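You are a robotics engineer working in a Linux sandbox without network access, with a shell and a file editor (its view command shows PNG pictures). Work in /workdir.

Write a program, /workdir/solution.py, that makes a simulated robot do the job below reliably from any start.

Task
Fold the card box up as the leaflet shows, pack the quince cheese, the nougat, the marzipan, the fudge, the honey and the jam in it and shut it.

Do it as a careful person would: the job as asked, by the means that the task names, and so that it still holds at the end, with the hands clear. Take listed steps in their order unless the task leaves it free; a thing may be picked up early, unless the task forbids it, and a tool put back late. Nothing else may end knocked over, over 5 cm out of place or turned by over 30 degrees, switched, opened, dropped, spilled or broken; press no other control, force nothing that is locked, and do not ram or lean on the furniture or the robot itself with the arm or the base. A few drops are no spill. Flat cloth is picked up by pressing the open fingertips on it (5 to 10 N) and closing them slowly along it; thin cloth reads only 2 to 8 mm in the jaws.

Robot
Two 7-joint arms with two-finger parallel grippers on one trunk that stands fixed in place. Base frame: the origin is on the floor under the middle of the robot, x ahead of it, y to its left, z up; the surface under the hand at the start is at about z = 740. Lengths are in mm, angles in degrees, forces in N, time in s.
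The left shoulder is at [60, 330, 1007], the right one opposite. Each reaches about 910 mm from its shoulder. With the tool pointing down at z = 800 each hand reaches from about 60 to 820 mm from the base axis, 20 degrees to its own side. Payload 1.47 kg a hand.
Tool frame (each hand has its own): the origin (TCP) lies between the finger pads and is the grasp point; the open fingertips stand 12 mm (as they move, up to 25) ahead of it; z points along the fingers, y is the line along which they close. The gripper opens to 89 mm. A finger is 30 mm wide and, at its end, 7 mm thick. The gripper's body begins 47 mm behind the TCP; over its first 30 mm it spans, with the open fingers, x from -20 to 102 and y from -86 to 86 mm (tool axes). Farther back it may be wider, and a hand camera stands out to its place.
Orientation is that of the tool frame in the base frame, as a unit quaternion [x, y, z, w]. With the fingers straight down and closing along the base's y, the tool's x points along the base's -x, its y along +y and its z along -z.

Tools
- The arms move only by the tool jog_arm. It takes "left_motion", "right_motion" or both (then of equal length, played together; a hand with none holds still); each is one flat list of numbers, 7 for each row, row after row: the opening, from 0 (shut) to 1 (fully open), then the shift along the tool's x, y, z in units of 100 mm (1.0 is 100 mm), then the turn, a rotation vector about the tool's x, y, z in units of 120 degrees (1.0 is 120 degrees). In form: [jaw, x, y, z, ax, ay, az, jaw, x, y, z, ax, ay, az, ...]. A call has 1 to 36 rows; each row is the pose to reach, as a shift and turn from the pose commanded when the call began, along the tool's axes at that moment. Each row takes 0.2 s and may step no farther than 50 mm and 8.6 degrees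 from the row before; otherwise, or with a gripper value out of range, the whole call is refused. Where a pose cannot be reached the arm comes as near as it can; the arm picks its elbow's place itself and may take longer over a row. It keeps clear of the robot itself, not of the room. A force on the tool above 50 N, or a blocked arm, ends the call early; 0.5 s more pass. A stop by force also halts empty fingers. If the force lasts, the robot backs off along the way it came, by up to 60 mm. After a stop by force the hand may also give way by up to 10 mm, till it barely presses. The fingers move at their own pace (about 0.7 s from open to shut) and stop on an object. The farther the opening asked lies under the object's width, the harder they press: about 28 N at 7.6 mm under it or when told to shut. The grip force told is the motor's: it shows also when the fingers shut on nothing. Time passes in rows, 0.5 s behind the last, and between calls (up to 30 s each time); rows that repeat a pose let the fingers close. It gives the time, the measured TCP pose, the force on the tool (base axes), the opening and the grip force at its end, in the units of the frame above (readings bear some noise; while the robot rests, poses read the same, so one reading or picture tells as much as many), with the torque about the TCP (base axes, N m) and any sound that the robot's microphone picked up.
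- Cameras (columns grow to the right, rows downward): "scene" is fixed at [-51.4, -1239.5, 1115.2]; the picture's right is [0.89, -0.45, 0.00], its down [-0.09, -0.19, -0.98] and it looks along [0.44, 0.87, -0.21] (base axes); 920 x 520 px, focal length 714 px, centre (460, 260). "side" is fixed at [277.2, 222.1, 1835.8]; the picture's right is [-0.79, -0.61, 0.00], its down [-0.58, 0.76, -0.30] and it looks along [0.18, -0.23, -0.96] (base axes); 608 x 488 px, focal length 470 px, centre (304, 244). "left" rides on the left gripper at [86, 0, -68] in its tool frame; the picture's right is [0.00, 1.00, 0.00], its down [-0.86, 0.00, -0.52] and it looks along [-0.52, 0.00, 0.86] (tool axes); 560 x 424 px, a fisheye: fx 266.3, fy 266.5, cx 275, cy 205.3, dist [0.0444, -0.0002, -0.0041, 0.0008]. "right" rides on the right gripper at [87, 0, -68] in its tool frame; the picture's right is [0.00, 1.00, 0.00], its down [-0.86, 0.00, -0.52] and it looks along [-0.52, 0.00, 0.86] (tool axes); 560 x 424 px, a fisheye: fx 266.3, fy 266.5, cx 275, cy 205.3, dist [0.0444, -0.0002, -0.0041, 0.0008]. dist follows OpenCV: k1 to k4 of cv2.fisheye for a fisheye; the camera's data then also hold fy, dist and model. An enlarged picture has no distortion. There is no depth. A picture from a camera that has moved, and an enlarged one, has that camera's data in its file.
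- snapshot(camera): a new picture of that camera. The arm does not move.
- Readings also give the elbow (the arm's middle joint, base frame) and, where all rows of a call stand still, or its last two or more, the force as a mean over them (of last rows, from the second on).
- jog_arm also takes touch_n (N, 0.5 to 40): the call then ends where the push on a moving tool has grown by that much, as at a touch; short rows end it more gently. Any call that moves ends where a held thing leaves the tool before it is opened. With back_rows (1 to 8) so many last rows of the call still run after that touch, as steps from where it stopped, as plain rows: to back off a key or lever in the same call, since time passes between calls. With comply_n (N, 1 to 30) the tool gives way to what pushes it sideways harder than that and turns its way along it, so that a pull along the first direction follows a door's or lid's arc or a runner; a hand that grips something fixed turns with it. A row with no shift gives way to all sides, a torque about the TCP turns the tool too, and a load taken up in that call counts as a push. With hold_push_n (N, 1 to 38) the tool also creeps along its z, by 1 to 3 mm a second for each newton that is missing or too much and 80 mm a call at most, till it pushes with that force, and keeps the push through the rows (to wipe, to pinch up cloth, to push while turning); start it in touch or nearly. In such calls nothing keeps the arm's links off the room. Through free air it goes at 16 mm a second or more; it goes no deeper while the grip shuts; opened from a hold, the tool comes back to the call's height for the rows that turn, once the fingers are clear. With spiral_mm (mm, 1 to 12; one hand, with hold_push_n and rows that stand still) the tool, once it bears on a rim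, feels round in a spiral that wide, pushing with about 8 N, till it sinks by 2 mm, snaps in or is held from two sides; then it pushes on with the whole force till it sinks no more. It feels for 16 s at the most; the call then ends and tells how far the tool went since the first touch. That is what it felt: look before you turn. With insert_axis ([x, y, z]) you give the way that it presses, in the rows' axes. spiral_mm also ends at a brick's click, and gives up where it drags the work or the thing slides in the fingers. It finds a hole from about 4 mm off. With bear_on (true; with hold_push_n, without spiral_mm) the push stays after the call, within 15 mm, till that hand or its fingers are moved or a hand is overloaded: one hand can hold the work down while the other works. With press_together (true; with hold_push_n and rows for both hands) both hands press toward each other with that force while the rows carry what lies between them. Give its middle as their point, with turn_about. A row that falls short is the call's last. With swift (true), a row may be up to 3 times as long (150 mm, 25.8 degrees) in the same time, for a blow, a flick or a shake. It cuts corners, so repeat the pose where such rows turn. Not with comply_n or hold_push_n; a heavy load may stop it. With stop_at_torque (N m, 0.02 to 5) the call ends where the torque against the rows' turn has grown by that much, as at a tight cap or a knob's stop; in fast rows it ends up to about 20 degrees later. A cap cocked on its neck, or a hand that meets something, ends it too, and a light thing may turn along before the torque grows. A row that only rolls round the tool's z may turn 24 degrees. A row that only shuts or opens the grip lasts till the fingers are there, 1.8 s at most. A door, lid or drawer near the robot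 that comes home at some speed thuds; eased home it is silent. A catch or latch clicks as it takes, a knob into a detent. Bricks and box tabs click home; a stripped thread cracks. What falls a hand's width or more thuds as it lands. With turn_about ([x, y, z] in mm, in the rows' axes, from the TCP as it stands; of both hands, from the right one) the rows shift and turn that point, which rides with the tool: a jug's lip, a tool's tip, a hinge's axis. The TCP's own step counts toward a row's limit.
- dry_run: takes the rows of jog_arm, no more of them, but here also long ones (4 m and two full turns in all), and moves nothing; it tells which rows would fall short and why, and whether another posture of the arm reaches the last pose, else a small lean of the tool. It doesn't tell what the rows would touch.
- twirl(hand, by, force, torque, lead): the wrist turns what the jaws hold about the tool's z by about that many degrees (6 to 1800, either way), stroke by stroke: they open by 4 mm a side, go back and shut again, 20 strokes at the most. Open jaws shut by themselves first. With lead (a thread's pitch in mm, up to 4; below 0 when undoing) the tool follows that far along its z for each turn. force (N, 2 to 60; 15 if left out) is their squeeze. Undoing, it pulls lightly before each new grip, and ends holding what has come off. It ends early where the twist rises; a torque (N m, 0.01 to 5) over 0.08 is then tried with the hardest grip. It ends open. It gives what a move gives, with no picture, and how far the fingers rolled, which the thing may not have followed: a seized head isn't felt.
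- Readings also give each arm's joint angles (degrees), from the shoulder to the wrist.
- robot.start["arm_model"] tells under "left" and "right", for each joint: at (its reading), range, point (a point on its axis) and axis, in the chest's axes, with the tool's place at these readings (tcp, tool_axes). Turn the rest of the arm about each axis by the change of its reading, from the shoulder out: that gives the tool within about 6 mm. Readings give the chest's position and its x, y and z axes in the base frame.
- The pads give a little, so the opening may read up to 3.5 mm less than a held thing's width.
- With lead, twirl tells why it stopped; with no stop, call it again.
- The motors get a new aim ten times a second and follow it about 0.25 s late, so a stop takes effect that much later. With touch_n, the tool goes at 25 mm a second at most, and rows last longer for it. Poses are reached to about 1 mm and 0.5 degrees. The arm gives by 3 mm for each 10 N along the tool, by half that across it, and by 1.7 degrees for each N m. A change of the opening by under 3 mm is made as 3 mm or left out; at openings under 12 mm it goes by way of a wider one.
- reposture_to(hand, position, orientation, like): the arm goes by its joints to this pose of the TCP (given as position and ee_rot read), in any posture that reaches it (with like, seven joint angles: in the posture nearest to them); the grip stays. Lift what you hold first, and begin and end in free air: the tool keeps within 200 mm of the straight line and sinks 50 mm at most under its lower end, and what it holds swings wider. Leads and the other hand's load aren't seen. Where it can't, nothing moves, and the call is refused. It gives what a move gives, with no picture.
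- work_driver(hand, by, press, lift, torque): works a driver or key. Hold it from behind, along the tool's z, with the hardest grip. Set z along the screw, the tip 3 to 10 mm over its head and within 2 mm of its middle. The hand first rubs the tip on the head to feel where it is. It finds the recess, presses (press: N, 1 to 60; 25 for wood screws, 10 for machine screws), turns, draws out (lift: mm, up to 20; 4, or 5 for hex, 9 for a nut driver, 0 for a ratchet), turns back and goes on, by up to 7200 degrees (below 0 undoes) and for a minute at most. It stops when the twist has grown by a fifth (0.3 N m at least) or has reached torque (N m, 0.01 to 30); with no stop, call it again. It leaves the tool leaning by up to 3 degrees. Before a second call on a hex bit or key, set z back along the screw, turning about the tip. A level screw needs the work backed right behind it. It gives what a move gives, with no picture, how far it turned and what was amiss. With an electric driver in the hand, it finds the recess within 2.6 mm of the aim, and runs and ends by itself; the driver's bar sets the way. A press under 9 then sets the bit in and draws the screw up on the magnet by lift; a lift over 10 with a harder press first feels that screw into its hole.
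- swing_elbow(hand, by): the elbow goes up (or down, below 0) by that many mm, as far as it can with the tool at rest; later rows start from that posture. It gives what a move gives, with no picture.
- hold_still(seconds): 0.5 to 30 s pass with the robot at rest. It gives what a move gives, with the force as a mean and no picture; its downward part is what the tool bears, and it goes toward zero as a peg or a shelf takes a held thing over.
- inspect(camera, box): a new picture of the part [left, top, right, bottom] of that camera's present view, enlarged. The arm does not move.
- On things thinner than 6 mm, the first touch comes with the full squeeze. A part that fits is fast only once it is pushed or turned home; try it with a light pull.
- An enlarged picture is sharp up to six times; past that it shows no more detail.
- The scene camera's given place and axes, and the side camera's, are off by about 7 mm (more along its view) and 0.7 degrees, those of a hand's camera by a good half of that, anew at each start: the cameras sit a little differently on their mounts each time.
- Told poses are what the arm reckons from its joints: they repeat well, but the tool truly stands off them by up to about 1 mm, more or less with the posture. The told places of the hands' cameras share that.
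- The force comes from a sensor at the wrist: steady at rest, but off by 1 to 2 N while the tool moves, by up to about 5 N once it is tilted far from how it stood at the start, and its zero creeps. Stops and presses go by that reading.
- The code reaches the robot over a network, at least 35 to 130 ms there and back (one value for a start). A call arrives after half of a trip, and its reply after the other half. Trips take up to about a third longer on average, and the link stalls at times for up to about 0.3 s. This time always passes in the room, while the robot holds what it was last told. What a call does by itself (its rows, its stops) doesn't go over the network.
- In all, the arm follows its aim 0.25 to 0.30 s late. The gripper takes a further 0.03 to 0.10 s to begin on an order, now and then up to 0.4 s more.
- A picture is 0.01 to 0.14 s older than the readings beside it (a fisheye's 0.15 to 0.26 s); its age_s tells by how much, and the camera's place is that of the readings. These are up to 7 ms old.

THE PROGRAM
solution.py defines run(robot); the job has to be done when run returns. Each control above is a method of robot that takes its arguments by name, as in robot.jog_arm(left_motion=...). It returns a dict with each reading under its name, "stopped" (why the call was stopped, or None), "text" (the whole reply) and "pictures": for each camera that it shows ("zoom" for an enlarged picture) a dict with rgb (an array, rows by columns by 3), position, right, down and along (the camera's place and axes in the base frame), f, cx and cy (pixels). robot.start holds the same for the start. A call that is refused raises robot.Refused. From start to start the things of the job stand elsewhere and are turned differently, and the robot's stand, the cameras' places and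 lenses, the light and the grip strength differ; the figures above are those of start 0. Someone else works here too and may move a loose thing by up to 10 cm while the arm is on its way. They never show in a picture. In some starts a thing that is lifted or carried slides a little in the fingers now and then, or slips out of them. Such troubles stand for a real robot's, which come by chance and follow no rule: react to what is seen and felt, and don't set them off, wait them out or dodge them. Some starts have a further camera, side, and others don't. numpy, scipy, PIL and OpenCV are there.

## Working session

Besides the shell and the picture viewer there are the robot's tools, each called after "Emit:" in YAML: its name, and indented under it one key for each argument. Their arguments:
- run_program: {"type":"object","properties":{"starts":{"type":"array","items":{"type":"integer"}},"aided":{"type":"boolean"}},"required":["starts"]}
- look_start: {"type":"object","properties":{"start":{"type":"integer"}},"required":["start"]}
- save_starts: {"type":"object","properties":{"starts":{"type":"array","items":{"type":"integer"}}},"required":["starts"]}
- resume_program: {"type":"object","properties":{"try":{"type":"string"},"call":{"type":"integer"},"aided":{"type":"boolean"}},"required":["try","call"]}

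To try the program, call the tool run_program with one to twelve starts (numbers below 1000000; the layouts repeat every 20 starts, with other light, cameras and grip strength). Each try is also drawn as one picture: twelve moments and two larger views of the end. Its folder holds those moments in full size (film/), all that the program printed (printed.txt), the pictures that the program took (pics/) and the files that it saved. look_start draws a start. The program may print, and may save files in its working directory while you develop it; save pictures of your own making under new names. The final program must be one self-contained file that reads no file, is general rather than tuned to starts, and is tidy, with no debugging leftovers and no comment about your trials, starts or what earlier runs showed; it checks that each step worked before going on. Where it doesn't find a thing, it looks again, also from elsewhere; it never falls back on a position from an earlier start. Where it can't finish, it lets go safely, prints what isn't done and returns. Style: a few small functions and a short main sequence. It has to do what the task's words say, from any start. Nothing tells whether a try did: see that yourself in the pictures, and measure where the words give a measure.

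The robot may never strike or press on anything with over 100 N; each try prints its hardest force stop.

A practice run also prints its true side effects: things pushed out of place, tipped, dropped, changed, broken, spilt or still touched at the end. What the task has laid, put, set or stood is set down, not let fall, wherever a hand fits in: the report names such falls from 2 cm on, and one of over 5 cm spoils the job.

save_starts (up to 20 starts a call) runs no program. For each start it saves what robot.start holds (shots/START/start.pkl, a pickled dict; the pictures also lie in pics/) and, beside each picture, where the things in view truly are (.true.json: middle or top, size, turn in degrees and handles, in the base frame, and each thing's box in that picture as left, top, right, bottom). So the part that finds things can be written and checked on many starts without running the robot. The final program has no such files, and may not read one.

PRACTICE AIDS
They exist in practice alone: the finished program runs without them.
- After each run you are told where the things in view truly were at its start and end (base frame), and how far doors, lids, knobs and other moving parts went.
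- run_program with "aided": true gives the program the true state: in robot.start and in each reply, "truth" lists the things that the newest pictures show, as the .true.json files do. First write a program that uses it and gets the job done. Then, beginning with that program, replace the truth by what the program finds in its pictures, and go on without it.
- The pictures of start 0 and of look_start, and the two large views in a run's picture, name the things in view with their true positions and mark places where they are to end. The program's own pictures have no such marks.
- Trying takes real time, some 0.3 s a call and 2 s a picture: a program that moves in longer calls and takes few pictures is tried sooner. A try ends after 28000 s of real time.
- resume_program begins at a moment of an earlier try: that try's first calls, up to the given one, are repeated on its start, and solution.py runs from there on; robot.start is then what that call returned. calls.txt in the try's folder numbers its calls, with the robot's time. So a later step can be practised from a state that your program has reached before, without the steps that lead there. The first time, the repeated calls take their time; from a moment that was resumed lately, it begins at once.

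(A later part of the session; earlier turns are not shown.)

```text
truly, at the start (base frame, mm): card box middle [370.0, -184.0, 741.0], turned 6.0 degrees; quince cheese middle [352.0, 354.0, 750.0], turned -180.0 degrees; card box inside top [370.0, -183.0, 743.0], turned 6.0 degrees; nougat middle [293.0, 295.0, 749.0], turned -99.0 degrees; marzipan middle [463.0, 258.0, 749.0], turned 67.0 degrees; fudge middle [259.0, -434.0, 750.0], turned 31.0 degrees; honey middle [555.0, -362.0, 751.0], turned 21.0 degrees; jam middle [414.0, -471.0, 751.0], turned -158.0 degrees; card box right lid wing middle [466.0, 60.0, 741.0], turned to 0.0 degrees (shut 90.0, open 0.0); card box lid middle [345.0, 44.0, 741.0], turned to 0.0 degrees (shut 90.0, open 0.0); card box right back ear middle [489.0, -54.0, 741.0], turned to 0.0 degrees (shut 90.0, open 0.0); leaflet middle [680.0, -34.0, 873.0], turned -82.0 degrees; card box lid flap middle [334.0, 151.0, 741.0], turned to 0.0 degrees (shut 90.0, open 0.0); card box back wall middle [357.0, -68.0, 741.0], turned to -0.0 degrees (shut 90.0, open 0.0); card box front wall middle [383.0, -301.0, 741.0], turned to -0.0 degrees (shut 90.0, open 0.0); card box wall top middle [386.0, -330.0, 741.0], turned to -0.0 degrees (shut 90.0, open 0.0)
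truly, at the end (base frame, mm): card box middle [366.0, 57.0, 742.0], turned 1.0 degrees; quince cheese middle [357.0, 457.0, 750.0], turned 90.0 degrees; card box inside top [366.0, 59.0, 743.0], turned 1.0 degrees; nougat middle [272.0, 490.0, 749.0], turned -180.0 degrees; marzipan middle [469.0, 465.0, 749.0], turned -6.0 degrees; fudge middle [259.0, -434.0, 750.0], turned 31.0 degrees; honey middle [555.0, -362.0, 751.0], turned 21.0 degrees; jam middle [414.0, -471.0, 751.0], turned -158.0 degrees; card box lid middle [363.0, 286.0, 741.0], turned to 0.1 degrees (shut 90.0, open 0.0); card box right back ear middle [479.0, 175.0, 767.0], turned to -11.0 degrees (shut 90.0, open 0.0); card box back wall middle [365.0, 174.0, 742.0], turned to -0.2 degrees (shut 90.0, open 0.0); card box inner wall middle [368.0, -84.0, 783.0], turned to 33.6 degrees (shut 90.0, open 0.0); card box left back ear middle [251.0, 172.0, 767.0], turned to -10.5 degrees (shut 90.0, open 0.0); card box right lid wing middle [485.0, 291.0, 742.0], turned to 0.1 degrees (shut 90.0, open 0.0); card box left lid wing middle [241.0, 288.0, 742.0], turned to 0.1 degrees (shut 90.0, open 0.0); card box wall top middle [368.0, -86.0, 756.0], turned to 51.8 degrees (shut 90.0, open 0.0)
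truly, parts that move: card box right lid wing turns from 90 (shut) to 0 (open) degrees: 0 at the start, 0 to 0.1 on the way, 0.1 at the end; card box lid turns from 90 (shut) to 0 (open) degrees: 0 at the start, 0 to 0.1 on the way, 0.1 at the end; card box right back ear turns from 90 (shut) to 0 (open) degrees: 0 at the start, -25.7 to 0 on the way, -11 at the end; card box lid flap turns from 90 (shut) to 0 (open) degrees: 0 at the start, 0 to 0 on the way, 0 at the end; card box back wall turns from 90 (shut) to 0 (open) degrees: -0 at the start, -2.2 to -0 on the way, -0.2 at the end; card box front wall turns from 90 (shut) to 0 (open) degrees: -0 at the start, -0 to 88.8 on the way, 12.3 at the end; card box wall top turns from 90 (shut) to 0 (open) degrees: -0 at the start, -0 to 115 on the way, 51.8 at the end; card box inner wall turns from 90 (shut) to 0 (open) degrees: -0 at the start, -0 to 64.9 on the way, 33.6 at the end
Interrupted: stopped in row 3 (left hand): the force on the tool passed its limit at 50 N (the readings are from after the stop); the commanded pose is now the measured one
Interrupted: the front wall was missed
Interrupted: the front wall was missed
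Interrupted: the front wall was missed
Interrupted: the front wall was missed
Interrupted: the front wall was missed
Stopped, because a step did not work in six tries. Not done: folding the tray, folding the lid, packing the sweets, shutting the box

start 119: the program ran to its end; ended at 1171 s after 583 calls; force stops 0; side effects: none; picture: runs/081_start119/film.png
truly, at the start (base frame, mm): card box middle [609.0, -163.0, 741.0], turned 35.0 degrees; quince cheese middle [497.0, 241.0, 750.0], turned -143.0 degrees; card box inside top [608.0, -161.0, 743.0], turned 35.0 degrees; nougat middle [557.0, 365.0, 749.0], turned 151.0 degrees; marzipan middle [719.0, 207.0, 749.0], turned -9.0 degrees; fudge middle [425.0, -330.0, 750.0], turned -88.0 degrees; honey middle [744.0, -416.0, 751.0], turned -162.0 degrees; jam middle [553.0, -427.0, 751.0], turned 103.0 degrees; card box lid flap middle [415.0, 112.0, 741.0], turned to 0.0 degrees (shut 90.0, open 0.0); card box lid middle [477.0, 24.0, 741.0], turned to -0.0 degrees (shut 90.0, open 0.0); card box right lid wing middle [575.0, 98.0, 741.0], turned to 0.0 degrees (shut 90.0, open 0.0); card box left lid wing middle [376.0, -43.0, 741.0], turned to 0.0 degrees (shut 90.0, open 0.0); card box back wall middle [542.0, -67.0, 741.0], turned to -0.0 degrees (shut 90.0, open 0.0); card box right back ear middle [650.0, 9.0, 741.0], turned to 0.0 degrees (shut 90.0, open 0.0); card box left side middle [502.0, -239.0, 741.0], turned to 0.0 degrees (shut 90.0, open 0.0); card box left back ear middle [434.0, -144.0, 741.0], turned to 0.0 degrees (shut 90.0, open 0.0)
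truly, at the end (base frame, mm): card box middle [448.0, 23.0, 741.0], turned -91.0 degrees; quince cheese middle [491.0, -25.0, 753.0], turned 179.0 degrees; card box inside top [450.0, 23.0, 743.0], turned -91.0 degrees; nougat middle [488.0, 31.0, 752.0], turned 89.0 degrees; marzipan middle [487.0, 82.0, 752.0], turned -91.0 degrees; fudge middle [411.0, 87.0, 753.0], turned -1.0 degrees; honey middle [410.0, 22.0, 754.0], turned -102.0 degrees; jam middle [409.0, -37.0, 754.0], turned 88.0 degrees; card box left lid wing middle [450.0, 126.0, 773.0], turned to 87.8 degrees (shut 90.0, open 0.0); card box left side middle [449.0, 130.0, 767.0], turned to 89.2 degrees (shut 90.0, open 0.0); card box right lid wing middle [447.0, -79.0, 773.0], turned to 87.9 degrees (shut 90.0, open 0.0); card box right side middle [446.0, -83.0, 767.0], turned to 89.4 degrees (shut 90.0, open 0.0); card box left back ear middle [534.0, 101.0, 767.0], turned to 96.5 degrees (shut 90.0, open 0.0); card box left front ear middle [360.0, 102.0, 767.0], turned to 89.6 degrees (shut 90.0, open 0.0); card box lid middle [452.0, 23.0, 793.0], turned to 89.2 degrees (shut 90.0, open 0.0); card box right back ear middle [533.0, -56.0, 767.0], turned to 95.0 degrees (shut 90.0, open 0.0)
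truly, parts that move: card box lid flap turns from 90 (shut) to 0 (open) degrees: 0 at the start, 0 to 163.8 on the way, 96.8 at the end; card box lid turns from 90 (shut) to 0 (open) degrees: -0 at the start, -1.1 to 89.2 on the way, 89.2 at the end; card box right lid wing turns from 90 (shut) to 0 (open) degrees: 0 at the start, 0 to 111.2 on the way, 87.9 at the end; card box left lid wing turns from 90 (shut) to 0 (open) degrees: 0 at the start, 0 to 111.4 on the way, 87.8 at the end; card box back wall turns from 90 (shut) to 0 (open) degrees: -0 at the start, -0.2 to 80 on the way, 80 at the end; card box right back ear turns from 90 (shut) to 0 (open) degrees: 0 at the start, -22 to 160.3 on the way, 95 at the end; card box left side turns from 90 (shut) to 0 (open) degrees: 0 at the start, 0 to 145.4 on the way, 89.2 at the end; card box left back ear turns from 90 (shut) to 0 (open) degrees: 0 at the start, -25.1 to 163.9 on the way, 96.5 at the end
The box is folded, packed and shut.

start 102: the program ran to its end; ended at 1205 s after 598 calls; force stops 0; side effects: none; picture: runs/081_start102/film.png
truly, at the start (base frame, mm): card box middle [510.0, -69.0, 741.0], turned 15.0 degrees; quince cheese middle [429.0, 369.0, 750.0], turned -123.0 degrees; card box inside top [509.0, -68.0, 743.0], turned 15.0 degrees; nougat middle [565.0, 368.0, 749.0], turned 92.0 degrees; marzipan middle [627.0, 270.0, 749.0], turned -1.0 degrees; fudge middle [400.0, -345.0, 750.0], turned -82.0 degrees; honey middle [742.0, -269.0, 751.0], turned -52.0 degrees; jam middle [534.0, -356.0, 751.0], turned -4.0 degrees; card box left front ear middle [412.0, -217.0, 741.0], turned to -0.0 degrees (shut 90.0, open 0.0); card box lid middle [451.0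, 152.0, 741.0], turned to 0.0 degrees (shut 90.0, open 0.0); card box inner wall middle [554.0, -238.0, 741.0], turned to -0.0 degrees (shut 90.0, open 0.0); card box wall top middle [547.0, -211.0, 741.0], turned to -0.0 degrees (shut 90.0, open 0.0); card box front wall middle [540.0, -183.0, 741.0], turned to -0.0 degrees (shut 90.0, open 0.0); card box back wall middle [480.0, 44.0, 741.0], turned to -0.0 degrees (shut 90.0, open 0.0); card box left lid wing middle [332.0, 124.0, 741.0], turned to 0.0 degrees (shut 90.0, open 0.0); card box lid flap middle [424.0, 256.0, 741.0], turned to 0.0 degrees (shut 90.0, open 0.0)
truly, at the end (base frame, mm): card box middle [422.0, 23.0, 741.0], turned -90.0 degrees; quince cheese middle [468.0, -25.0, 753.0], turned -179.0 degrees; card box inside top [424.0, 23.0, 743.0], turned -90.0 degrees; nougat middle [463.0, 31.0, 752.0], turned -90.0 degrees; fudge middle [386.0, 86.0, 753.0], turned 0.0 degrees; honey middle [385.0, 22.0, 754.0], turned -20.0 degrees; jam middle [386.0, -38.0, 754.0], turned -19.0 degrees; card box left lid wing middle [424.0, 126.0, 772.0], turned to 87.8 degrees (shut 90.0, open 0.0); card box left side middle [423.0, 130.0, 767.0], turned to 89.3 degrees (shut 90.0, open 0.0); card box right lid wing middle [423.0, -80.0, 772.0], turned to 87.9 degrees (shut 90.0, open 0.0); card box right side middle [422.0, -84.0, 767.0], turned to 89.3 degrees (shut 90.0, open 0.0); card box left front ear middle [334.0, 101.0, 767.0], turned to 89.6 degrees (shut 90.0, open 0.0); card box left back ear middle [508.0, 101.0, 767.0], turned to 95.3 degrees (shut 90.0, open 0.0); card box lid middle [427.0, 23.0, 792.0], turned to 89.7 degrees (shut 90.0, open 0.0); card box right back ear middle [507.0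, -56.0, 767.0], turned to 96.0 degrees (shut 90.0, open 0.0); card box right front ear middle [333.0, -54.0, 767.0], turned to 89.6 degrees (shut 90.0, open 0.0)
truly, parts that move: card box left front ear turns from 90 (shut) to 0 (open) degrees: -0 at the start, -23.8 to 147.1 on the way, 89.6 at the end; card box lid turns from 90 (shut) to 0 (open) degrees: 0 at the start, -0.8 to 89.7 on the way, 89.7 at the end; card box inner wall turns from 90 (shut) to 0 (open) degrees: -0 at the start, -0 to 108.1 on the way, 90.2 at the end; card box wall top turns from 90 (shut) to 0 (open) degrees: -0 at the start, -0 to 118.6 on the way, 89 at the end; card box front wall turns from 90 (shut) to 0 (open) degrees: -0 at the start, -0 to 90.4 on the way, 89.4 at the end; card box back wall turns from 90 (shut) to 0 (open) degrees: -0 at the start, -0.1 to 80.5 on the way, 80.5 at the end; card box left lid wing turns from 90 (shut) to 0 (open) degrees: 0 at the start, 0 to 112.8 on the way, 87.8 at the end; card box lid flap turns from 90 (shut) to 0 (open) degrees: 0 at the start, 0 to 162 on the way, 95.9 at the end
Interrupted: the fudge was not gripped squarely
The box is folded, packed and shut.

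start 103: the program ran to its end; ended at 1052 s after 546 calls; force stops 0; side effects: none; picture: runs/081_start103/film.png
truly, at the start (base frame, mm): card box middle [413.0, 46.0, 741.0], turned 16.0 degrees; quince cheese middle [435.0, 457.0, 750.0], turned 11.0 degrees; card box inside top [413.0, 47.0, 743.0], turned 16.0 degrees; nougat middle [324.0, 459.0, 749.0], turned -148.0 degrees; marzipan middle [567.0, 424.0, 749.0], turned 69.0 degrees; fudge middle [319.0, -278.0, 750.0], turned -174.0 degrees; honey middle [462.0, -315.0, 751.0], turned 126.0 degrees; jam middle [548.0, -261.0, 751.0], turned -87.0 degrees; card box front wall middle [446.0, -67.0, 741.0], turned to -0.0 degrees (shut 90.0, open 0.0); card box wall top middle [454.0, -95.0, 741.0], turned to -0.0 degrees (shut 90.0, open 0.0); card box inner wall middle [462.0, -122.0, 741.0], turned to -0.0 degrees (shut 90.0, open 0.0); card box right front ear middle [573.0, -30.0, 741.0], turned to -0.0 degrees (shut 90.0, open 0.0); card box left front ear middle [320.0, -104.0, 741.0], turned to -0.0 degrees (shut 90.0, open 0.0); card box right side middle [540.0, 83.0, 741.0], turned to 0.0 degrees (shut 90.0, open 0.0); card box left side middle [286.0, 9.0, 741.0], turned to 0.0 degrees (shut 90.0, open 0.0); leaflet middle [702.0, 118.0, 873.0], turned -91.0 degrees
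truly, at the end (base frame, mm): card box middle [314.0, 23.0, 741.0], turned -91.0 degrees; quince cheese middle [360.0, -29.0, 753.0], turned 179.0 degrees; card box inside top [315.0, 23.0, 743.0], turned -91.0 degrees; nougat middle [356.0, 28.0, 752.0], turned 89.0 degrees; marzipan middle [358.0, 77.0, 752.0], turned -92.0 degrees; fudge middle [279.0, 84.0, 753.0], turned -1.0 degrees; honey middle [274.0, 20.0, 754.0], turned -160.0 degrees; jam middle [275.0, -36.0, 754.0], turned -149.0 degrees; card box left lid wing middle [316.0, 125.0, 773.0], turned to 87.9 degrees (shut 90.0, open 0.0); card box left side middle [316.0, 129.0, 767.0], turned to 89.4 degrees (shut 90.0, open 0.0); card box right lid wing middle [313.0, -80.0, 773.0], turned to 87.9 degrees (shut 90.0, open 0.0); card box right side middle [312.0, -84.0, 767.0], turned to 89.5 degrees (shut 90.0, open 0.0); card box left back ear middle [400.0, 99.0, 767.0], turned to 96.6 degrees (shut 90.0, open 0.0); card box left front ear middle [227.0, 102.0, 767.0], turned to 89.6 degrees (shut 90.0, open 0.0); card box lid middle [318.0, 23.0, 793.0], turned to 89.2 degrees (shut 90.0, open 0.0); card box right back ear middle [396.0, -57.0, 767.0], turned to 98.4 degrees (shut 90.0, open 0.0)
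truly, parts that move: card box front wall turns from 90 (shut) to 0 (open) degrees: -0 at the start, -0 to 90 on the way, 89.4 at the end; card box wall top turns from 90 (shut) to 0 (open) degrees: -0 at the start, -0 to 115.1 on the way, 88 at the end; card box inner wall turns from 90 (shut) to 0 (open) degrees: -0 at the start, -0 to 108.2 on the way, 91.2 at the end; card box right front ear turns from 90 (shut) to 0 (open) degrees: -0 at the start, -27.7 to 146.1 on the way, 89.6 at the end; card box left front ear turns from 90 (shut) to 0 (open) degrees: -0 at the start, -25.8 to 147.3 on the way, 89.6 at the end; card box right side turns from 90 (shut) to 0 (open) degrees: 0 at the start, 0 to 146.4 on the way, 89.5 at the end; card box left side turns from 90 (shut) to 0 (open) degrees: 0 at the start, 0 to 145.6 on the way, 89.4 at the end; card box right lid wing turns from 90 (shut) to 0 (open) degrees: 0 at the start, 0 to 120.8 on the way, 87.9 at the end
The box is folded, packed and shut.

start 107: the program ran to its end; ended at 1104 s after 556 calls; force stops 0; side effects: none; picture: runs/081_start107/film.png
truly, at the start (base frame, mm): card box middle [411.0, -52.0, 741.0], turned -8.0 degrees; quince cheese middle [295.0, 506.0, 750.0], turned -124.0 degrees; card box inside top [411.0, -50.0, 743.0], turned -8.0 degrees; nougat middle [461.0, 490.0, 749.0], turned -170.0 degrees; marzipan middle [502.0, 400.0, 749.0], turned -53.0 degrees; fudge middle [283.0, -290.0, 750.0], turned 90.0 degrees; honey middle [613.0, -118.0, 751.0], turned -36.0 degrees; jam middle [386.0, -316.0, 751.0], turned -168.0 degrees; card box front wall middle [395.0, -168.0, 741.0], turned to -0.0 degrees (shut 90.0, open 0.0); card box wall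 top middle [391.0, -196.0, 741.0], turned to -0.0 degrees (shut 90.0, open 0.0); card box right front ear middle [526.0, -186.0, 741.0], turned to -0.0 degrees (shut 90.0, open 0.0); card box lid flap middle [456.0, 282.0, 741.0], turned to 0.0 degrees (shut 90.0, open 0.0); card box inner wall middle [387.0, -224.0, 741.0], turned to -0.0 degrees (shut 90.0, open 0.0); card box left lid wing middle [321.0, 195.0, 741.0], turned to 0.0 degrees (shut 90.0, open 0.0); card box right side middle [542.0, -69.0, 741.0], turned to 0.0 degrees (shut 90.0, open 0.0); card box lid middle [442.0, 176.0, 741.0], turned to 0.0 degrees (shut 90.0, open 0.0)
truly, at the end (base frame, mm): card box middle [394.0, 20.0, 741.0], turned -91.0 degrees; quince cheese middle [438.0, -31.0, 753.0], turned -2.0 degrees; card box inside top [395.0, 20.0, 743.0], turned -91.0 degrees; nougat middle [435.0, 26.0, 752.0], turned 89.0 degrees; marzipan middle [434.0, 76.0, 752.0], turned -92.0 degrees; fudge middle [357.0, 82.0, 753.0], turned 178.0 degrees; honey middle [356.0, 17.0, 754.0], turned -22.0 degrees; jam middle [353.0, -40.0, 754.0], turned 161.0 degrees; card box left lid wing middle [397.0, 123.0, 772.0], turned to 87.9 degrees (shut 90.0, open 0.0); card box left side middle [396.0, 127.0, 767.0], turned to 89.6 degrees (shut 90.0, open 0.0); card box right lid wing middle [392.0, -83.0, 772.0], turned to 88.0 degrees (shut 90.0, open 0.0); card box right side middle [391.0, -87.0, 767.0], turned to 89.9 degrees (shut 90.0, open 0.0); card box left front ear middle [307.0, 99.0, 767.0], turned to 89.6 degrees (shut 90.0, open 0.0); card box left back ear middle [480.0, 96.0, 767.0], turned to 97.3 degrees (shut 90.0, open 0.0); card box lid middle [398.0, 20.0, 792.0], turned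 to 89.4 degrees (shut 90.0, open 0.0); card box right back ear middle [477.0, -60.0, 767.0], turned to 96.5 degrees (shut 90.0, open 0.0)
truly, parts that move: card box front wall turns from 90 (shut) to 0 (open) degrees: -0 at the start, -0 to 90.3 on the way, 89.4 at the end; card box wall top turns from 90 (shut) to 0 (open) degrees: -0 at the start, -0 to 114.2 on the way, 88.8 at the end; card box right front ear turns from 90 (shut) to 0 (open) degrees: -0 at the start, -27.9 to 145.2 on the way, 89.6 at the end; card box lid flap turns from 90 (shut) to 0 (open) degrees: 0 at the start, 0 to 165.1 on the way, 97.5 at the end; card box inner wall turns from 90 (shut) to 0 (open) degrees: -0 at the start, -0 to 108.1 on the way, 90.4 at the end; card box left lid wing turns from 90 (shut) to 0 (open) degrees: 0 at the start, 0 to 108.7 on the way, 87.9 at the end; card box right side turns from 90 (shut) to 0 (open) degrees: 0 at the start, 0 to 146.9 on the way, 89.9 at the end; card box lid turns from 90 (shut) to 0 (open) degrees: 0 at the start, -1.1 to 89.4 on the way, 89.4 at the end
The box is folded, packed and shut.

start 108: the program ran to its end; ended at 1243 s after 606 calls; force stops 0; side effects: none; picture: runs/081_start108/film.png
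truly, at the start (base frame, mm): card box middle [421.0, -38.0, 741.0], turned 2.0 degrees; quince cheese middle [587.0, 447.0, 750.0], turned -105.0 degrees; card box inside top [421.0, -36.0, 743.0], turned 2.0 degrees; nougat middle [616.0, 122.0, 749.0], turned -125.0 degrees; marzipan middle [631.0, 286.0, 749.0], turned 97.0 degrees; fudge middle [466.0, -391.0, 750.0], turned 60.0 degrees; honey middle [392.0, -335.0, 751.0], turned -176.0 degrees; jam middle [588.0, -306.0, 751.0], turned 172.0 degrees; card box right lid wing middle [535.0, 199.0, 741.0], turned to 0.0 degrees (shut 90.0, open 0.0); card box lid middle [413.0, 191.0, 741.0], turned to 0.0 degrees (shut 90.0, open 0.0); card box lid flap middle [409.0, 299.0, 741.0], turned to 0.0 degrees (shut 90.0, open 0.0); card box right back ear middle [549.0, 83.0, 741.0], turned to 0.0 degrees (shut 90.0, open 0.0); card box back wall middle [417.0, 79.0, 741.0], turned to -0.0 degrees (shut 90.0, open 0.0); card box wall top middle [425.0, -184.0, 741.0], turned to -0.0 degrees (shut 90.0, open 0.0); card box inner wall middle [426.0, -212.0, 741.0], turned to -0.0 degrees (shut 90.0, open 0.0); card box left lid wing middle [291.0, 191.0, 741.0], turned to 0.0 degrees (shut 90.0, open 0.0)
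truly, at the end (base frame, mm): card box middle [387.0, 23.0, 741.0], turned -91.0 degrees; quince cheese middle [434.0, -25.0, 753.0], turned 180.0 degrees; card box inside top [389.0, 23.0, 743.0], turned -91.0 degrees; nougat middle [427.0, 32.0, 752.0], turned 89.0 degrees; marzipan middle [430.0, 82.0, 752.0], turned -90.0 degrees; fudge middle [352.0, 86.0, 753.0], turned 179.0 degrees; honey middle [351.0, 21.0, 754.0], turned -81.0 degrees; jam middle [349.0, -37.0, 754.0], turned 145.0 degrees; card box left lid wing middle [390.0, 126.0, 773.0], turned to 87.8 degrees (shut 90.0, open 0.0); card box left side middle [389.0, 130.0, 767.0], turned to 89.2 degrees (shut 90.0, open 0.0); card box right lid wing middle [387.0, -79.0, 773.0], turned to 87.9 degrees (shut 90.0, open 0.0); card box right side middle [386.0, -83.0, 767.0], turned to 89.7 degrees (shut 90.0, open 0.0); card box left back ear middle [473.0, 101.0, 767.0], turned to 96.6 degrees (shut 90.0, open 0.0); card box left front ear middle [300.0, 102.0, 767.0], turned to 89.6 degrees (shut 90.0, open 0.0); card box lid middle [392.0, 23.0, 792.0], turned to 89.3 degrees (shut 90.0, open 0.0); card box right back ear middle [471.0, -56.0, 767.0], turned to 98.5 degrees (shut 90.0, open 0.0)
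truly, parts that move: card box right lid wing turns from 90 (shut) to 0 (open) degrees: 0 at the start, 0 to 112.6 on the way, 87.9 at the end; card box lid turns from 90 (shut) to 0 (open) degrees: 0 at the start, -1.2 to 89.3 on the way, 89.3 at the end; card box lid flap turns from 90 (shut) to 0 (open) degrees: 0 at the start, 0 to 162.5 on the way, 96.3 at the end; card box right back ear turns from 90 (shut) to 0 (open) degrees: 0 at the start, -25.3 to 166 on the way, 98.5 at the end; card box back wall turns from 90 (shut) to 0 (open) degrees: -0 at the start, -0.1 to 37.2 on the way, 37.1 at the end; card box wall top turns from 90 (shut) to 0 (open) degrees: -0 at the start, -0 to 115.3 on the way, 88.8 at the end; card box inner wall turns from 90 (shut) to 0 (open) degrees: -0 at the start, -0 to 108.5 on the way, 90.4 at the end; card box left lid wing turns from 90 (shut) to 0 (open) degrees: 0 at the start, 0 to 109.5 on the way, 87.8 at the end
Interrupted: stopped in row 7 (left hand): the held thing left the tool; the commanded pose is now the measured one
Interrupted: stopped in row 6 (left hand): the held thing left the tool; the commanded pose is now the measured one
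Interrupted: stopped in row 8 (right hand): the held thing left the tool; the commanded pose is now the measured one
Interrupted: stopped in row 2 (right hand): the held thing left the tool; the commanded pose is now the measured one
The box is folded, packed and shut.

start 110: the program ran to its end; ended at 1203 s after 638 calls; force stops 1, the hardest at 50 N; side effects: none; picture: runs/081_start110/film.png
truly, at the start (base frame, mm): card box middle [588.0, 40.0, 741.0], turned -1.0 degrees; quince cheese middle [803.0, 413.0, 750.0], turned 116.0 degrees; card box inside top [588.0, 41.0, 743.0], turned -1.0 degrees; nougat middle [600.0, 450.0, 749.0], turned -59.0 degrees; marzipan middle [413.0, 550.0, 749.0], turned 13.0 degrees; fudge middle [434.0, -211.0, 750.0], turned -40.0 degrees; honey middle [472.0, -385.0, 751.0], turned -117.0 degrees; jam middle [553.0, -275.0, 751.0], turned 88.0 degrees; card box left front ear middle [453.0, -75.0, 741.0], turned to -0.0 degrees (shut 90.0, open 0.0); card box left side middle [456.0, 43.0, 741.0], turned to 0.0 degrees (shut 90.0, open 0.0); card box wall top middle [585.0, -107.0, 741.0], turned to -0.0 degrees (shut 90.0, open 0.0); card box front wall middle [585.0, -78.0, 741.0], turned to -0.0 degrees (shut 90.0, open 0.0); card box inner wall middle [584.0, -135.0, 741.0], turned to -0.0 degrees (shut 90.0, open 0.0); card box left back ear middle [459.0, 160.0, 741.0], turned to 0.0 degrees (shut 90.0, open 0.0)
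truly, at the end (base frame, mm): card box middle [424.0, 22.0, 741.0], turned -91.0 degrees; quince cheese middle [473.0, -29.0, 753.0], turned 0.0 degrees; nougat middle [467.0, 28.0, 752.0], turned 89.0 degrees; marzipan middle [470.0, 78.0, 752.0], turned -90.0 degrees; fudge middle [390.0, 82.0, 753.0], turned 0.0 degrees; honey middle [389.0, 18.0, 754.0], turned -43.0 degrees; jam middle [390.0, -39.0, 754.0], turned 27.0 degrees; card box left lid wing middle [427.0, 125.0, 772.0], turned to 87.9 degrees (shut 90.0, open 0.0); card box left side middle [426.0, 129.0, 767.0], turned to 89.4 degrees (shut 90.0, open 0.0); card box right lid wing middle [424.0, -80.0, 772.0], turned to 88.0 degrees (shut 90.0, open 0.0); card box right side middle [423.0, -84.0, 767.0], turned to 89.9 degrees (shut 90.0, open 0.0); card box left front ear middle [337.0, 101.0, 767.0], turned to 89.6 degrees (shut 90.0, open 0.0); card box left back ear middle [511.0, 100.0, 767.0], turned to 95.5 degrees (shut 90.0, open 0.0); card box lid middle [429.0, 22.0, 792.0], turned to 89.6 degrees (shut 90.0, open 0.0); card box right back ear middle [509.0, -57.0, 767.0], turned to 94.5 degrees (shut 90.0, open 0.0); card box right front ear middle [335.0, -54.0, 767.0], turned to 89.6 degrees (shut 90.0, open 0.0)
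truly, parts that move: card box left front ear turns from 90 (shut) to 0 (open) degrees: -0 at the start, -21.5 to 145.8 on the way, 89.6 at the end; card box left side turns from 90 (shut) to 0 (open) degrees: 0 at the start, 0 to 144 on the way, 89.4 at the end; card box wall top turns from 90 (shut) to 0 (open) degrees: -0 at the start, -0 to 114.9 on the way, 91.2 at the end; card box front wall turns from 90 (shut) to 0 (open) degrees: -0 at the start, -0 to 90.3 on the way, 89.4 at the end; card box inner wall turns from 90 (shut) to 0 (open) degrees: -0 at the start, -0 to 108.8 on the way, 88 at the end; card box left back ear turns from 90 (shut) to 0 (open) degrees: 0 at the start, -21.4 to 163.6 on the way, 95.5 at the end; card box left lid wing turns from 90 (shut) to 0 (open) degrees: 0 at the start, 0 to 111.6 on the way, 87.9 at the end; card box lid turns from 90 (shut) to 0 (open) degrees: 0 at the start, -1.5 to 89.6 on the way, 89.6 at the end
Interrupted: stopped in row 2 (right hand): the held thing left the tool; the commanded pose is now the measured one
Interrupted: stopped in row 9 (right hand): the held thing left the tool; the commanded pose is now the measured one
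Interrupted: stopped in row 4 (right hand): the force on the tool passed its limit at 50 N (the readings are from after the stop); the commanded pose is now the measured one
Interrupted: stopped in row 24 (left hand): the held thing left the tool; the commanded pose is now the measured one
The box is folded, packed and shut.

start 113: the program ran to its end; ended at 1063 s after 549 calls; force stops 0; side effects: none; picture: runs/081_start113/film.png
truly, at the start (base frame, mm): card box middle [417.0, -41.0, 741.0], turned 8.0 degrees; quince cheese middle [563.0, 275.0, 750.0], turned 8.0 degrees; card box inside top [417.0, -39.0, 743.0], turned 8.0 degrees; nougat middle [300.0, 452.0, 749.0], turned -23.0 degrees; marzipan middle [524.0, 400.0, 749.0], turned -74.0 degrees; fudge middle [677.0, -348.0, 750.0], turned -68.0 degrees; honey middle [372.0, -359.0, 751.0], turned -144.0 degrees; jam middle [594.0, -268.0, 751.0], turned 70.0 degrees; card box lid middle [386.0, 186.0, 741.0], turned to 0.0 degrees (shut 90.0, open 0.0); card box right lid wing middle [506.0, 206.0, 741.0], turned to 0.0 degrees (shut 90.0, open 0.0); card box back wall middle [401.0, 75.0, 741.0], turned to -0.0 degrees (shut 90.0, open 0.0); card box right back ear middle [532.0, 93.0, 741.0], turned to 0.0 degrees (shut 90.0, open 0.0); card box lid flap middle [372.0, 293.0, 741.0], turned to 0.0 degrees (shut 90.0, open 0.0); card box front wall middle [433.0, -157.0, 741.0], turned to -0.0 degrees (shut 90.0, open 0.0); card box wall top middle [437.0, -186.0, 741.0], turned to -0.0 degrees (shut 90.0, open 0.0); card box inner wall middle [441.0, -214.0, 741.0], turned to -0.0 degrees (shut 90.0, open 0.0)
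truly, at the end (base frame, mm): card box middle [313.0, 20.0, 741.0], turned -92.0 degrees; quince cheese middle [355.0, -32.0, 753.0], turned 178.0 degrees; card box inside top [314.0, 20.0, 743.0], turned -92.0 degrees; nougat middle [352.0, 24.0, 752.0], turned -91.0 degrees; marzipan middle [352.0, 74.0, 752.0], turned 88.0 degrees; fudge middle [271.0, 81.0, 753.0], turned -1.0 degrees; honey middle [271.0, 17.0, 754.0], turned -71.0 degrees; jam middle [271.0, -42.0, 754.0], turned 9.0 degrees; card box left lid wing middle [317.0, 122.0, 772.0], turned to 87.8 degrees (shut 90.0, open 0.0); card box left side middle [316.0, 126.0, 767.0], turned to 89.2 degrees (shut 90.0, open 0.0); card box right lid wing middle [311.0, -83.0, 772.0], turned to 88.0 degrees (shut 90.0, open 0.0); card box right side middle [310.0, -87.0, 767.0], turned to 90.0 degrees (shut 90.0, open 0.0); card box left front ear middle [227.0, 100.0, 767.0], turned to 89.6 degrees (shut 90.0, open 0.0); card box left back ear middle [400.0, 96.0, 767.0], turned to 97.3 degrees (shut 90.0, open 0.0); card box lid middle [317.0, 19.0, 792.0], turned to 89.5 degrees (shut 90.0, open 0.0); card box right back ear middle [395.0, -61.0, 767.0], turned to 97.7 degrees (shut 90.0, open 0.0)
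truly, parts that move: card box lid turns from 90 (shut) to 0 (open) degrees: 0 at the start, -1 to 89.5 on the way, 89.5 at the end; card box right lid wing turns from 90 (shut) to 0 (open) degrees: 0 at the start, 0 to 112.9 on the way, 88 at the end; card box back wall turns from 90 (shut) to 0 (open) degrees: -0 at the start, -0.2 to 38.2 on the way, 38.2 at the end; card box right back ear turns from 90 (shut) to 0 (open) degrees: 0 at the start, -27.9 to 164.8 on the way, 97.7 at the end; card box lid flap turns from 90 (shut) to 0 (open) degrees: 0 at the start, 0 to 163.5 on the way, 96.8 at the end; card box front wall turns from 90 (shut) to 0 (open) degrees: -0 at the start, -0 to 90.3 on the way, 89.4 at the end; card box wall top turns from 90 (shut) to 0 (open) degrees: -0 at the start, -0 to 114.9 on the way, 89.4 at the end; card box inner wall turns from 90 (shut) to 0 (open) degrees: -0 at the start, -0 to 108.6 on the way, 89.8 at the end
The box is folded, packed and shut.

start 117: the program ran to its end; ended at 1117 s after 554 calls; force stops 0; side effects: none; picture: runs/081_start117/film.png
truly, at the start (base frame, mm): card box middle [497.0, 35.0, 741.0], turned -14.0 degrees; quince cheese middle [337.0, 368.0, 750.0], turned -48.0 degrees; card box inside top [497.0, 37.0, 743.0], turned -14.0 degrees; nougat middle [651.0, 445.0, 749.0], turned 43.0 degrees; marzipan middle [486.0, 482.0, 749.0], turned -48.0 degrees; fudge middle [359.0, -212.0, 750.0], turned -156.0 degrees; honey middle [520.0, -393.0, 751.0], turned 90.0 degrees; jam middle [608.0, -340.0, 751.0], turned -62.0 degrees; card box back wall middle [525.0, 149.0, 741.0], turned to -0.0 degrees (shut 90.0, open 0.0); card box lid middle [552.0, 258.0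, 741.0], turned to 0.0 degrees (shut 90.0, open 0.0); card box left lid wing middle [435.0, 291.0, 741.0], turned to 0.0 degrees (shut 90.0, open 0.0); card box left back ear middle [397.0, 181.0, 741.0], turned to 0.0 degrees (shut 90.0, open 0.0); card box wall top middle [461.0, -106.0, 741.0], turned to -0.0 degrees (shut 90.0, open 0.0); card box inner wall middle [454.0, -134.0, 741.0], turned to -0.0 degrees (shut 90.0, open 0.0); card box front wall middle [468.0, -78.0, 741.0], turned to -0.0 degrees (shut 90.0, open 0.0); card box lid flap middle [579.0, 362.0, 741.0], turned to 0.0 degrees (shut 90.0, open 0.0)
truly, at the end (base frame, mm): card box middle [401.0, 23.0, 741.0], turned -90.0 degrees; quince cheese middle [449.0, -27.0, 753.0], turned 179.0 degrees; card box inside top [403.0, 23.0, 743.0], turned -90.0 degrees; nougat middle [441.0, 30.0, 752.0], turned -90.0 degrees; marzipan middle [440.0, 81.0, 752.0], turned -91.0 degrees; fudge middle [363.0, 86.0, 753.0], turned 0.0 degrees; honey middle [363.0, 21.0, 754.0], turned 165.0 degrees; card box left lid wing middle [402.0, 126.0, 773.0], turned to 87.8 degrees (shut 90.0, open 0.0); card box left side middle [401.0, 130.0, 767.0], turned to 89.2 degrees (shut 90.0, open 0.0); card box right lid wing middle [401.0, -80.0, 773.0], turned to 87.9 degrees (shut 90.0, open 0.0); card box right side middle [400.0, -84.0, 767.0], turned to 89.5 degrees (shut 90.0, open 0.0); card box left back ear middle [487.0, 101.0, 767.0], turned to 96.0 degrees (shut 90.0, open 0.0); card box left front ear middle [313.0, 101.0, 767.0], turned to 89.6 degrees (shut 90.0, open 0.0); card box lid middle [405.0, 23.0, 793.0], turned to 89.3 degrees (shut 90.0, open 0.0); card box right back ear middle [486.0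, -56.0, 767.0], turned to 95.5 degrees (shut 90.0, open 0.0); card box right front ear middle [312.0, -54.0, 767.0], turned to 89.6 degrees (shut 90.0, open 0.0)
truly, parts that move: card box back wall turns from 90 (shut) to 0 (open) degrees: -0 at the start, -0.3 to 37.3 on the way, 37.3 at the end; card box lid turns from 90 (shut) to 0 (open) degrees: 0 at the start, -0.9 to 89.3 on the way, 89.3 at the end; card box left lid wing turns from 90 (shut) to 0 (open) degrees: 0 at the start, 0 to 111.8 on the way, 87.8 at the end; card box left back ear turns from 90 (shut) to 0 (open) degrees: 0 at the start, -22.9 to 162 on the way, 96 at the end; card box wall top turns from 90 (shut) to 0 (open) degrees: -0 at the start, -0 to 115.7 on the way, 88.1 at the end; card box inner wall turns from 90 (shut) to 0 (open) degrees: -0 at the start, -0 to 108.2 on the way, 91.1 at the end; card box front wall turns from 90 (shut) to 0 (open) degrees: -0 at the start, -0 to 90.5 on the way, 89.4 at the end; card box lid flap turns from 90 (shut) to 0 (open) degrees: 0 at the start, 0 to 163.6 on the way, 96.9 at the end
The box is folded, packed and shut.
```

```bash
cd /workdir; n=$(grep -n "passed its" runs/081_start118/log.txt | head -1 | cut -d: -f1); grep LOOK runs/081_start118/log.txt | cut -c1-150; sed -n "$((n-26)),$((n+16))p" runs/081_start118/log.txt | cut -c1-200
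```

```text
LOOK #89 0.89 box(370.3,-185.4,739.8)y6.1 err(-0.2,1.4)
LOOK #103 0.97 box(375.4,-21.6,739.8)y1.4 err(-0.4,0.6)
LOOK #117 0.95 box(370.3,-2.1,739.8)y0.4 err(-0.3,0.1)
LOOK #142 0.88 box(369.4,-1.5,739.8)y-0.0 err(-0.4,0.5) Rs=86
LOOK #167 0.79 box(369.7,-1.5,739.8)y0.6 err(-0.7,0.5) Ls=85
LOOK #187 0.83 box(369.0,-0.7,739.8)y0.6 err(-0.0,0.7) Rfe=88/82
LOOK #207 0.90 box(369.1,-0.8,739.8)y0.5 err(-0.1,0.8) Lfe=88/82
LOOK #233 0.87 box(368.7,-0.1,739.8)y0.4 err(0.3,0.1) wt=71/65
LOOK #264 0.81 box(368.8,-1.2,739.8)y0.3 err(0.2,0.2) wt=122/66 fw=109/51 iw=92/35
LOOK #283 0.51 box(364.2,56.7,739.8)y0.2 err(1.8,0.3) Rbe=-15/-11
LOOK #292 0.50 box(364.2,56.9,739.8)y0.2 err(1.8,0.1) Rbe=-14/-11
LOOK #301 0.50 box(363.9,56.7,739.8)y0.1 err(2.1,0.3) Rbe=-15/-11
LOOK #310 0.51 box(364.3,56.8,739.8)y0.2 err(1.7,0.2) Rbe=-15/-11
LOOK #319 0.52 box(365.0,56.8,739.8)y0.3 err(1.0,0.2) Rbe=-14/-11
LOOK #328 0.50 box(364.8,56.7,739.8)y0.3 err(1.2,0.3) Rbe=-14/-11
#223 t428 fold_inner_wall:896 W | (369,0)y0 wt=115 | L:F(-1,2,30)w0 R:F(1,-3,1)w87 
#224 t430 fold_inner_wall:897 | (369,0)y0 iw=3 wt=65 | L:F(-1,-2,29)w0 R:w86 
#225 t431 rest:620 | (369,0)y0  | L:F(-1,-1,29)w0 R:w86 
#227 t435 rest:621 | (369,0)y0  | L:F(-1,-2,28)w0 R:w0 
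#227 t435 rest:621 T | (369,0)y0  | L:F(-1,-2,28)w0 R:w0 
#228 t437 rest:620 | (369,0)y0  | L:w0 R:w0 
#229 t439 rest:621 T | (369,0)y0  | L:w0 R:w0 
LOOK #233 0.87 box(368.7,-0.1,739.8)y0.4 err(0.3,0.1) wt=71/65
#234 t445 pin_down:771 T | (369,0)y0  | L:w0 R:w0 
#235 t446 pin_down:772 | (369,0)y0  | L:w0 R:w0 
#236 t448 pin_down:773 | (369,0)y0  | L:e(0,0,-1)F(0,-1,15)w0 R:w0 
#237 t449 pin_down:775 | (369,0)y0  | L:F(-1,-0,26)w0 R:w0 
#238 t449 pin_down:777 | (369,0)y0  | L:F(-1,-0,31)w0 R:w0 
#240 t453 approach:814 | (369,0)y0 fw=1 | L:F(-1,-1,31)w0 R:w86 
#240 t453 approach:814 T | (369,0)y0  | L:F(-1,-1,31)w0 R:w86 
#241 t454 approach:815 | (369,0)y0  | L:F(-2,-1,31)w0 R:w86 
#242 t457 lift:820 | (369,0)y0 iw=5 wt=87 | L:F(-2,10,31)w0 R:e(0,5,0)F(2,-10,0)w88 
#243 t460 lift:829 | (369,1)y0 fw=66 iw=3 Lfe=85 Rfe=85 wt=69 | L:F(-1,4,30)w0 R:e(-0,2,-0)F(2,-5,2)w87 
#244 t463 roll_front:916 | (369,1)y0 fw=85 Lfe=90 Rfe=90 wt=63 | L:F(-2,3,32)w0 R:e(-0,2,2)F(0,-2,1)w68 
#245 t464 roll_front:921 | (369,1)y0 fw=84 Lfe=88 Rfe=88 | L:F(-1,1,32)w0 R:F(1,-3,0)w55 
#246 t466 roll_front:921 | (369,1)y0 fw=85 iw=7 Lfe=91 Rfe=91 wt=67 | L:F(-1,1,32)w0 R:F(1,-1,2)w48 
#248 t468 roll_front:921 | (369,1)y0 fw=83 Lfe=89 Rfe=89 wt=83 | L:F(-3,3,32)w0 R:F(1,-0,2)w44 
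#249 t470 roll_front:921 | (369,1)y0 iw=9 wt=94 | L:F(-3,2,32)w0 R:F(1,-1,3)w38 
#250 t471 roll_front:921 | (369,1)y0 fw=86 iw=32 wt=89 | L:F(-3,2,32)w0 R:e(-1,1,3)F(-2,-3,11)w31 
#251 t472 roll_front:921 | (369,1)y0 fw=89 iw=58 wt=98 | L:F(-3,2,32)w0 R:e(0,1,2)F(-1,0,8)w20 
#252 t475 press_tabs:932 | (369,1)y0 iw=64 wt=96 | L:F(-3,2,32)w0 R:e(0,4,0)F(1,6,-2)w25 
#253 t476 press_tabs:934 | (369,-1)y0  | L:e(0,-1,2)F(-1,0,5)w0 R:w24 stopped in row 3 (left hand): the force on the tool passed its limit a
PRINT Interrupted: stopped in row 3 (left hand): the force on the tool passed its limit at 50 N (the readings are from after the stop); the commanded pose is now the measured one
#255 t477 withdraw:627 | (369,-1)y0  | L:F(-3,0,21)w0 R:w24 
#256 t480 rest:620 | (369,-1)y0 fw=51 iw=35 wt=66 | L:F(-3,1,21)w0 R:w38 
#258 t483 rest:621 | (369,-1)y0  | L:F(-3,1,21)w0 R:w0 
#258 t483 rest:621 T | (369,-1)y0  | L:F(-3,1,21)w0 R:w0 
#259 t485 rest:620 | (369,-1)y0 Rfe=84 | L:w0 R:w0 
#260 t488 rest:621 T | (369,-1)y0 Lfe=84 | L:w0 R:w0 
LOOK #264 0.81 box(368.8,-1.2,739.8)y0.3 err(0.2,0.2) wt=122/66 fw=109/51 iw=92/35
#265 t496 take_front:752 T | (369,-1)y0  | L:w0 R:w0 
#266 t499 take_front:753 | (372,58)y0 fw=0 iw=32 Lfe=80 Rfe=80 wt=57 | L:w0 R:e(3,1,5)F(0,-1,11)w3 
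#267 t500 take_front:756 | (372,58)y0 iw=42 wt=47 | L:w0 R:e(2,-0,4)F(-1,-3,24)w3 
#268 t506 fold_ear:865 T | (372,58)y0  | L:w0 R:e(3,-0,3)F(-0,-3,22)w3 
#269 t507 fold_ear:866 | (372,58)y0  | L:w0 R:e(3,-0,3)F(0,-3,22)w3 
#270 t511 fold_ear:867 | (338,54)y10 TILT2 bw=-2 iw=45 Rs=92 wt=45 | L:F(2,1,1)w50 R:e(-3,-2,1)F(-7,-6,21)w8 
#271 t513 fold_ear:869 | (342,56)y9 TILT1 Rs=90 | L:w14 R:e(-2,-1,0)F(-5,-3,19)w7 
#272 t522 fold_ear:871 W | (342,56)y9 TILT1  | L:w14 R:e(-2,-0,0)F(-5,-3,19)w7 
```

```bash
cd /workdir; n=$(grep -n "passed its" runs/081_start110/log.txt | head -1 | cut -d: -f1); sed -n "$((n-28)),$((n+14))p" runs/081_start110/log.txt | cut -c1-200; ls runs/081_start110/z* runs/081_start118/z*
```

```text
#398 t740 fold_flap:967 | (440,-111)y-1 flap=98 | L:w0 R:F(0,1,32)w0 
#399 t741 rest:620 | (440,-111)y-1  | L:w0 R:F(1,2,31)w0 
#400 t743 rest:621 T | (440,-111)y-1  | L:w0 R:F(0,1,32)w0 
#401 t744 rest:620 | (439,-111)y-1  | L:w0 R:w0 
#402 t747 rest:621 T | (439,-111)y-1  | L:w0 R:w0 
LOOK #406 0.75 box(438.8,-113.2,739.3)y-0.9 err(0.2,2.2) flap=135/98
#407 t756 take_front:752 T | (439,-111)y-1  | L:w0 R:w0 
#408 t759 take_front:753 | (439,-113)y-1  | L:w0 R:e(1,-0,3)F(-0,-1,7)w10 
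#409 t759 take_front:756 | (439,-112)y-1  | L:w0 R:e(1,0,2)F(-1,-0,21)w10 
#410 t762 raise_lid:984 T | (439,-113)y-1  | L:w0 R:e(1,-0,2)F(-1,-0,21)w10 
#411 t764 raise_lid:985 | (439,-113)y-1  | L:w3 R:e(1,-0,2)F(-1,-1,19)w10 
#412 t767 raise_lid:988 | (440,-113)y-1 TILT1 lid=13 flap=95 | L:e(1,1,2)F(2,2,1)w3 R:e(1,-0,2)F(-2,-2,20)w10 
#413 t771 raise_lid:989 W | (439,-113)y-1 TILT1  | L:e(1,1,1)F(2,1,1)w3 R:e(1,-0,2)F(-2,-2,20)w10 
#414 t774 raise_lid:990 | (439,-112)y-1 lid=-1 flap=97 | L:w40 R:e(2,1,2)F(-1,1,21)w10 
#415 t777 raise_lid:994 | (439,-112)y-1  | L:w86 R:e(2,1,2)F(-1,1,20)w10 
#416 t782 raise_lid:995 | (439,-113)y-1 TILT1 lid=19 | L:F(2,1,0)w86 R:e(1,-0,2)F(-2,-1,20)w10 
#417 t790 raise_lid:998 W | (439,-113)y-1 TILT1  | L:F(2,1,0)w86 R:e(2,-0,2)F(-1,-1,20)w10 
#418 t794 raise_lid:999 | (439,-112)y-1  | L:w60 R:e(1,1,2)F(-1,1,19)w10 
#419 t795 rest:620 | (439,-112)y-1  | L:w60 R:e(1,1,2)F(-1,1,19)w10 
#421 t799 rest:621 | (439,-112)y-1  | L:w0 R:e(1,1,2)F(-2,0,20)w10 
#421 t799 rest:621 T | (439,-112)y-1  | L:w0 R:e(1,1,2)F(-2,0,20)w10 
#422 t801 rest:620 | (439,-112)y-1 iw=91 | L:w0 R:w24 
#424 t808 rest:621 | (439,-112)y-1 lid=6 | L:w0 R:w0 
#424 t808 rest:621 T | (439,-112)y-1  | L:w0 R:w0 
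LOOK #428 0.71 box(438.6,-113.7,739.3)y-0.8 err(0.3,1.7) bw=42 lid=3/6
#429 t817 take_front:752 T | (439,-112)y-1  | L:w0 R:w0 
#430 t820 take_front:753 | (439,-113)y-1 wt=89 | L:w0 R:e(2,-0,3)F(1,-1,6)w10 
#431 t821 take_front:756 | (439,-113)y-1  | L:w0 R:e(2,-0,3)F(1,-1,6)w10 
#432 t822 slide_box:761 | (438,-100)y-9 TILT1  | L:w0 R:w10 stopped in row 4 (right hand): the force on the tool passed its limit 
PRINT Interrupted: stopped in row 4 (right hand): the force on the tool passed its limit at 50 N (the readings are from after the stop); the commanded pose is now the measured one
#434 t825 rest:620 | (438,-101)y-9 iw=89 | L:w0 R:w23 
#436 t831 rest:621 | (438,-101)y-9  | L:w0 R:w0 
#436 t831 rest:621 T | (438,-101)y-9  | L:w0 R:w0 
LOOK #440 0.07 box(438.5,-101.7,739.3)y-8.7 err(-0.6,0.6)
#441 t840 take_front:752 T | (438,-101)y-9  | L:w0 R:w0 
#442 t843 take_front:753 | (438,-101)y-9 wt=91 | L:w0 R:w10 
#443 t844 take_front:756 | (438,-101)y-9  | L:w0 R:w10 
#444 t849 slide_box:761 | (431,22)y-90  | L:w0 R:w10 
#445 t851 rest:620 | (431,22)y-90  | L:w0 R:w24 
#447 t856 rest:621 | (431,22)y-90  | L:w0 R:w0 
#447 t856 rest:621 T | (431,22)y-90  | L:w0 R:w0 
LOOK #451 0.59 box(430.5,20.4,739.3)y-88.5 err(-1.6,0.6)
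#452 t860 rest:620 | (431,22)y-90  | L:w0 R:w0 
runs/081_start110/z_059_print.png
runs/081_start110/z_083_print.png
runs/081_start110/z_433_print.png
runs/081_start110/z_481_print.png
runs/081_start110/z_638_print.png
runs/081_start118/z_254_print.png
runs/081_start118/z_286_print.png
runs/081_start118/z_295_print.png
runs/081_start118/z_304_print.png
runs/081_start118/z_313_print.png
runs/081_start118/z_322_print.png
runs/081_start118/z_329_print.png
```

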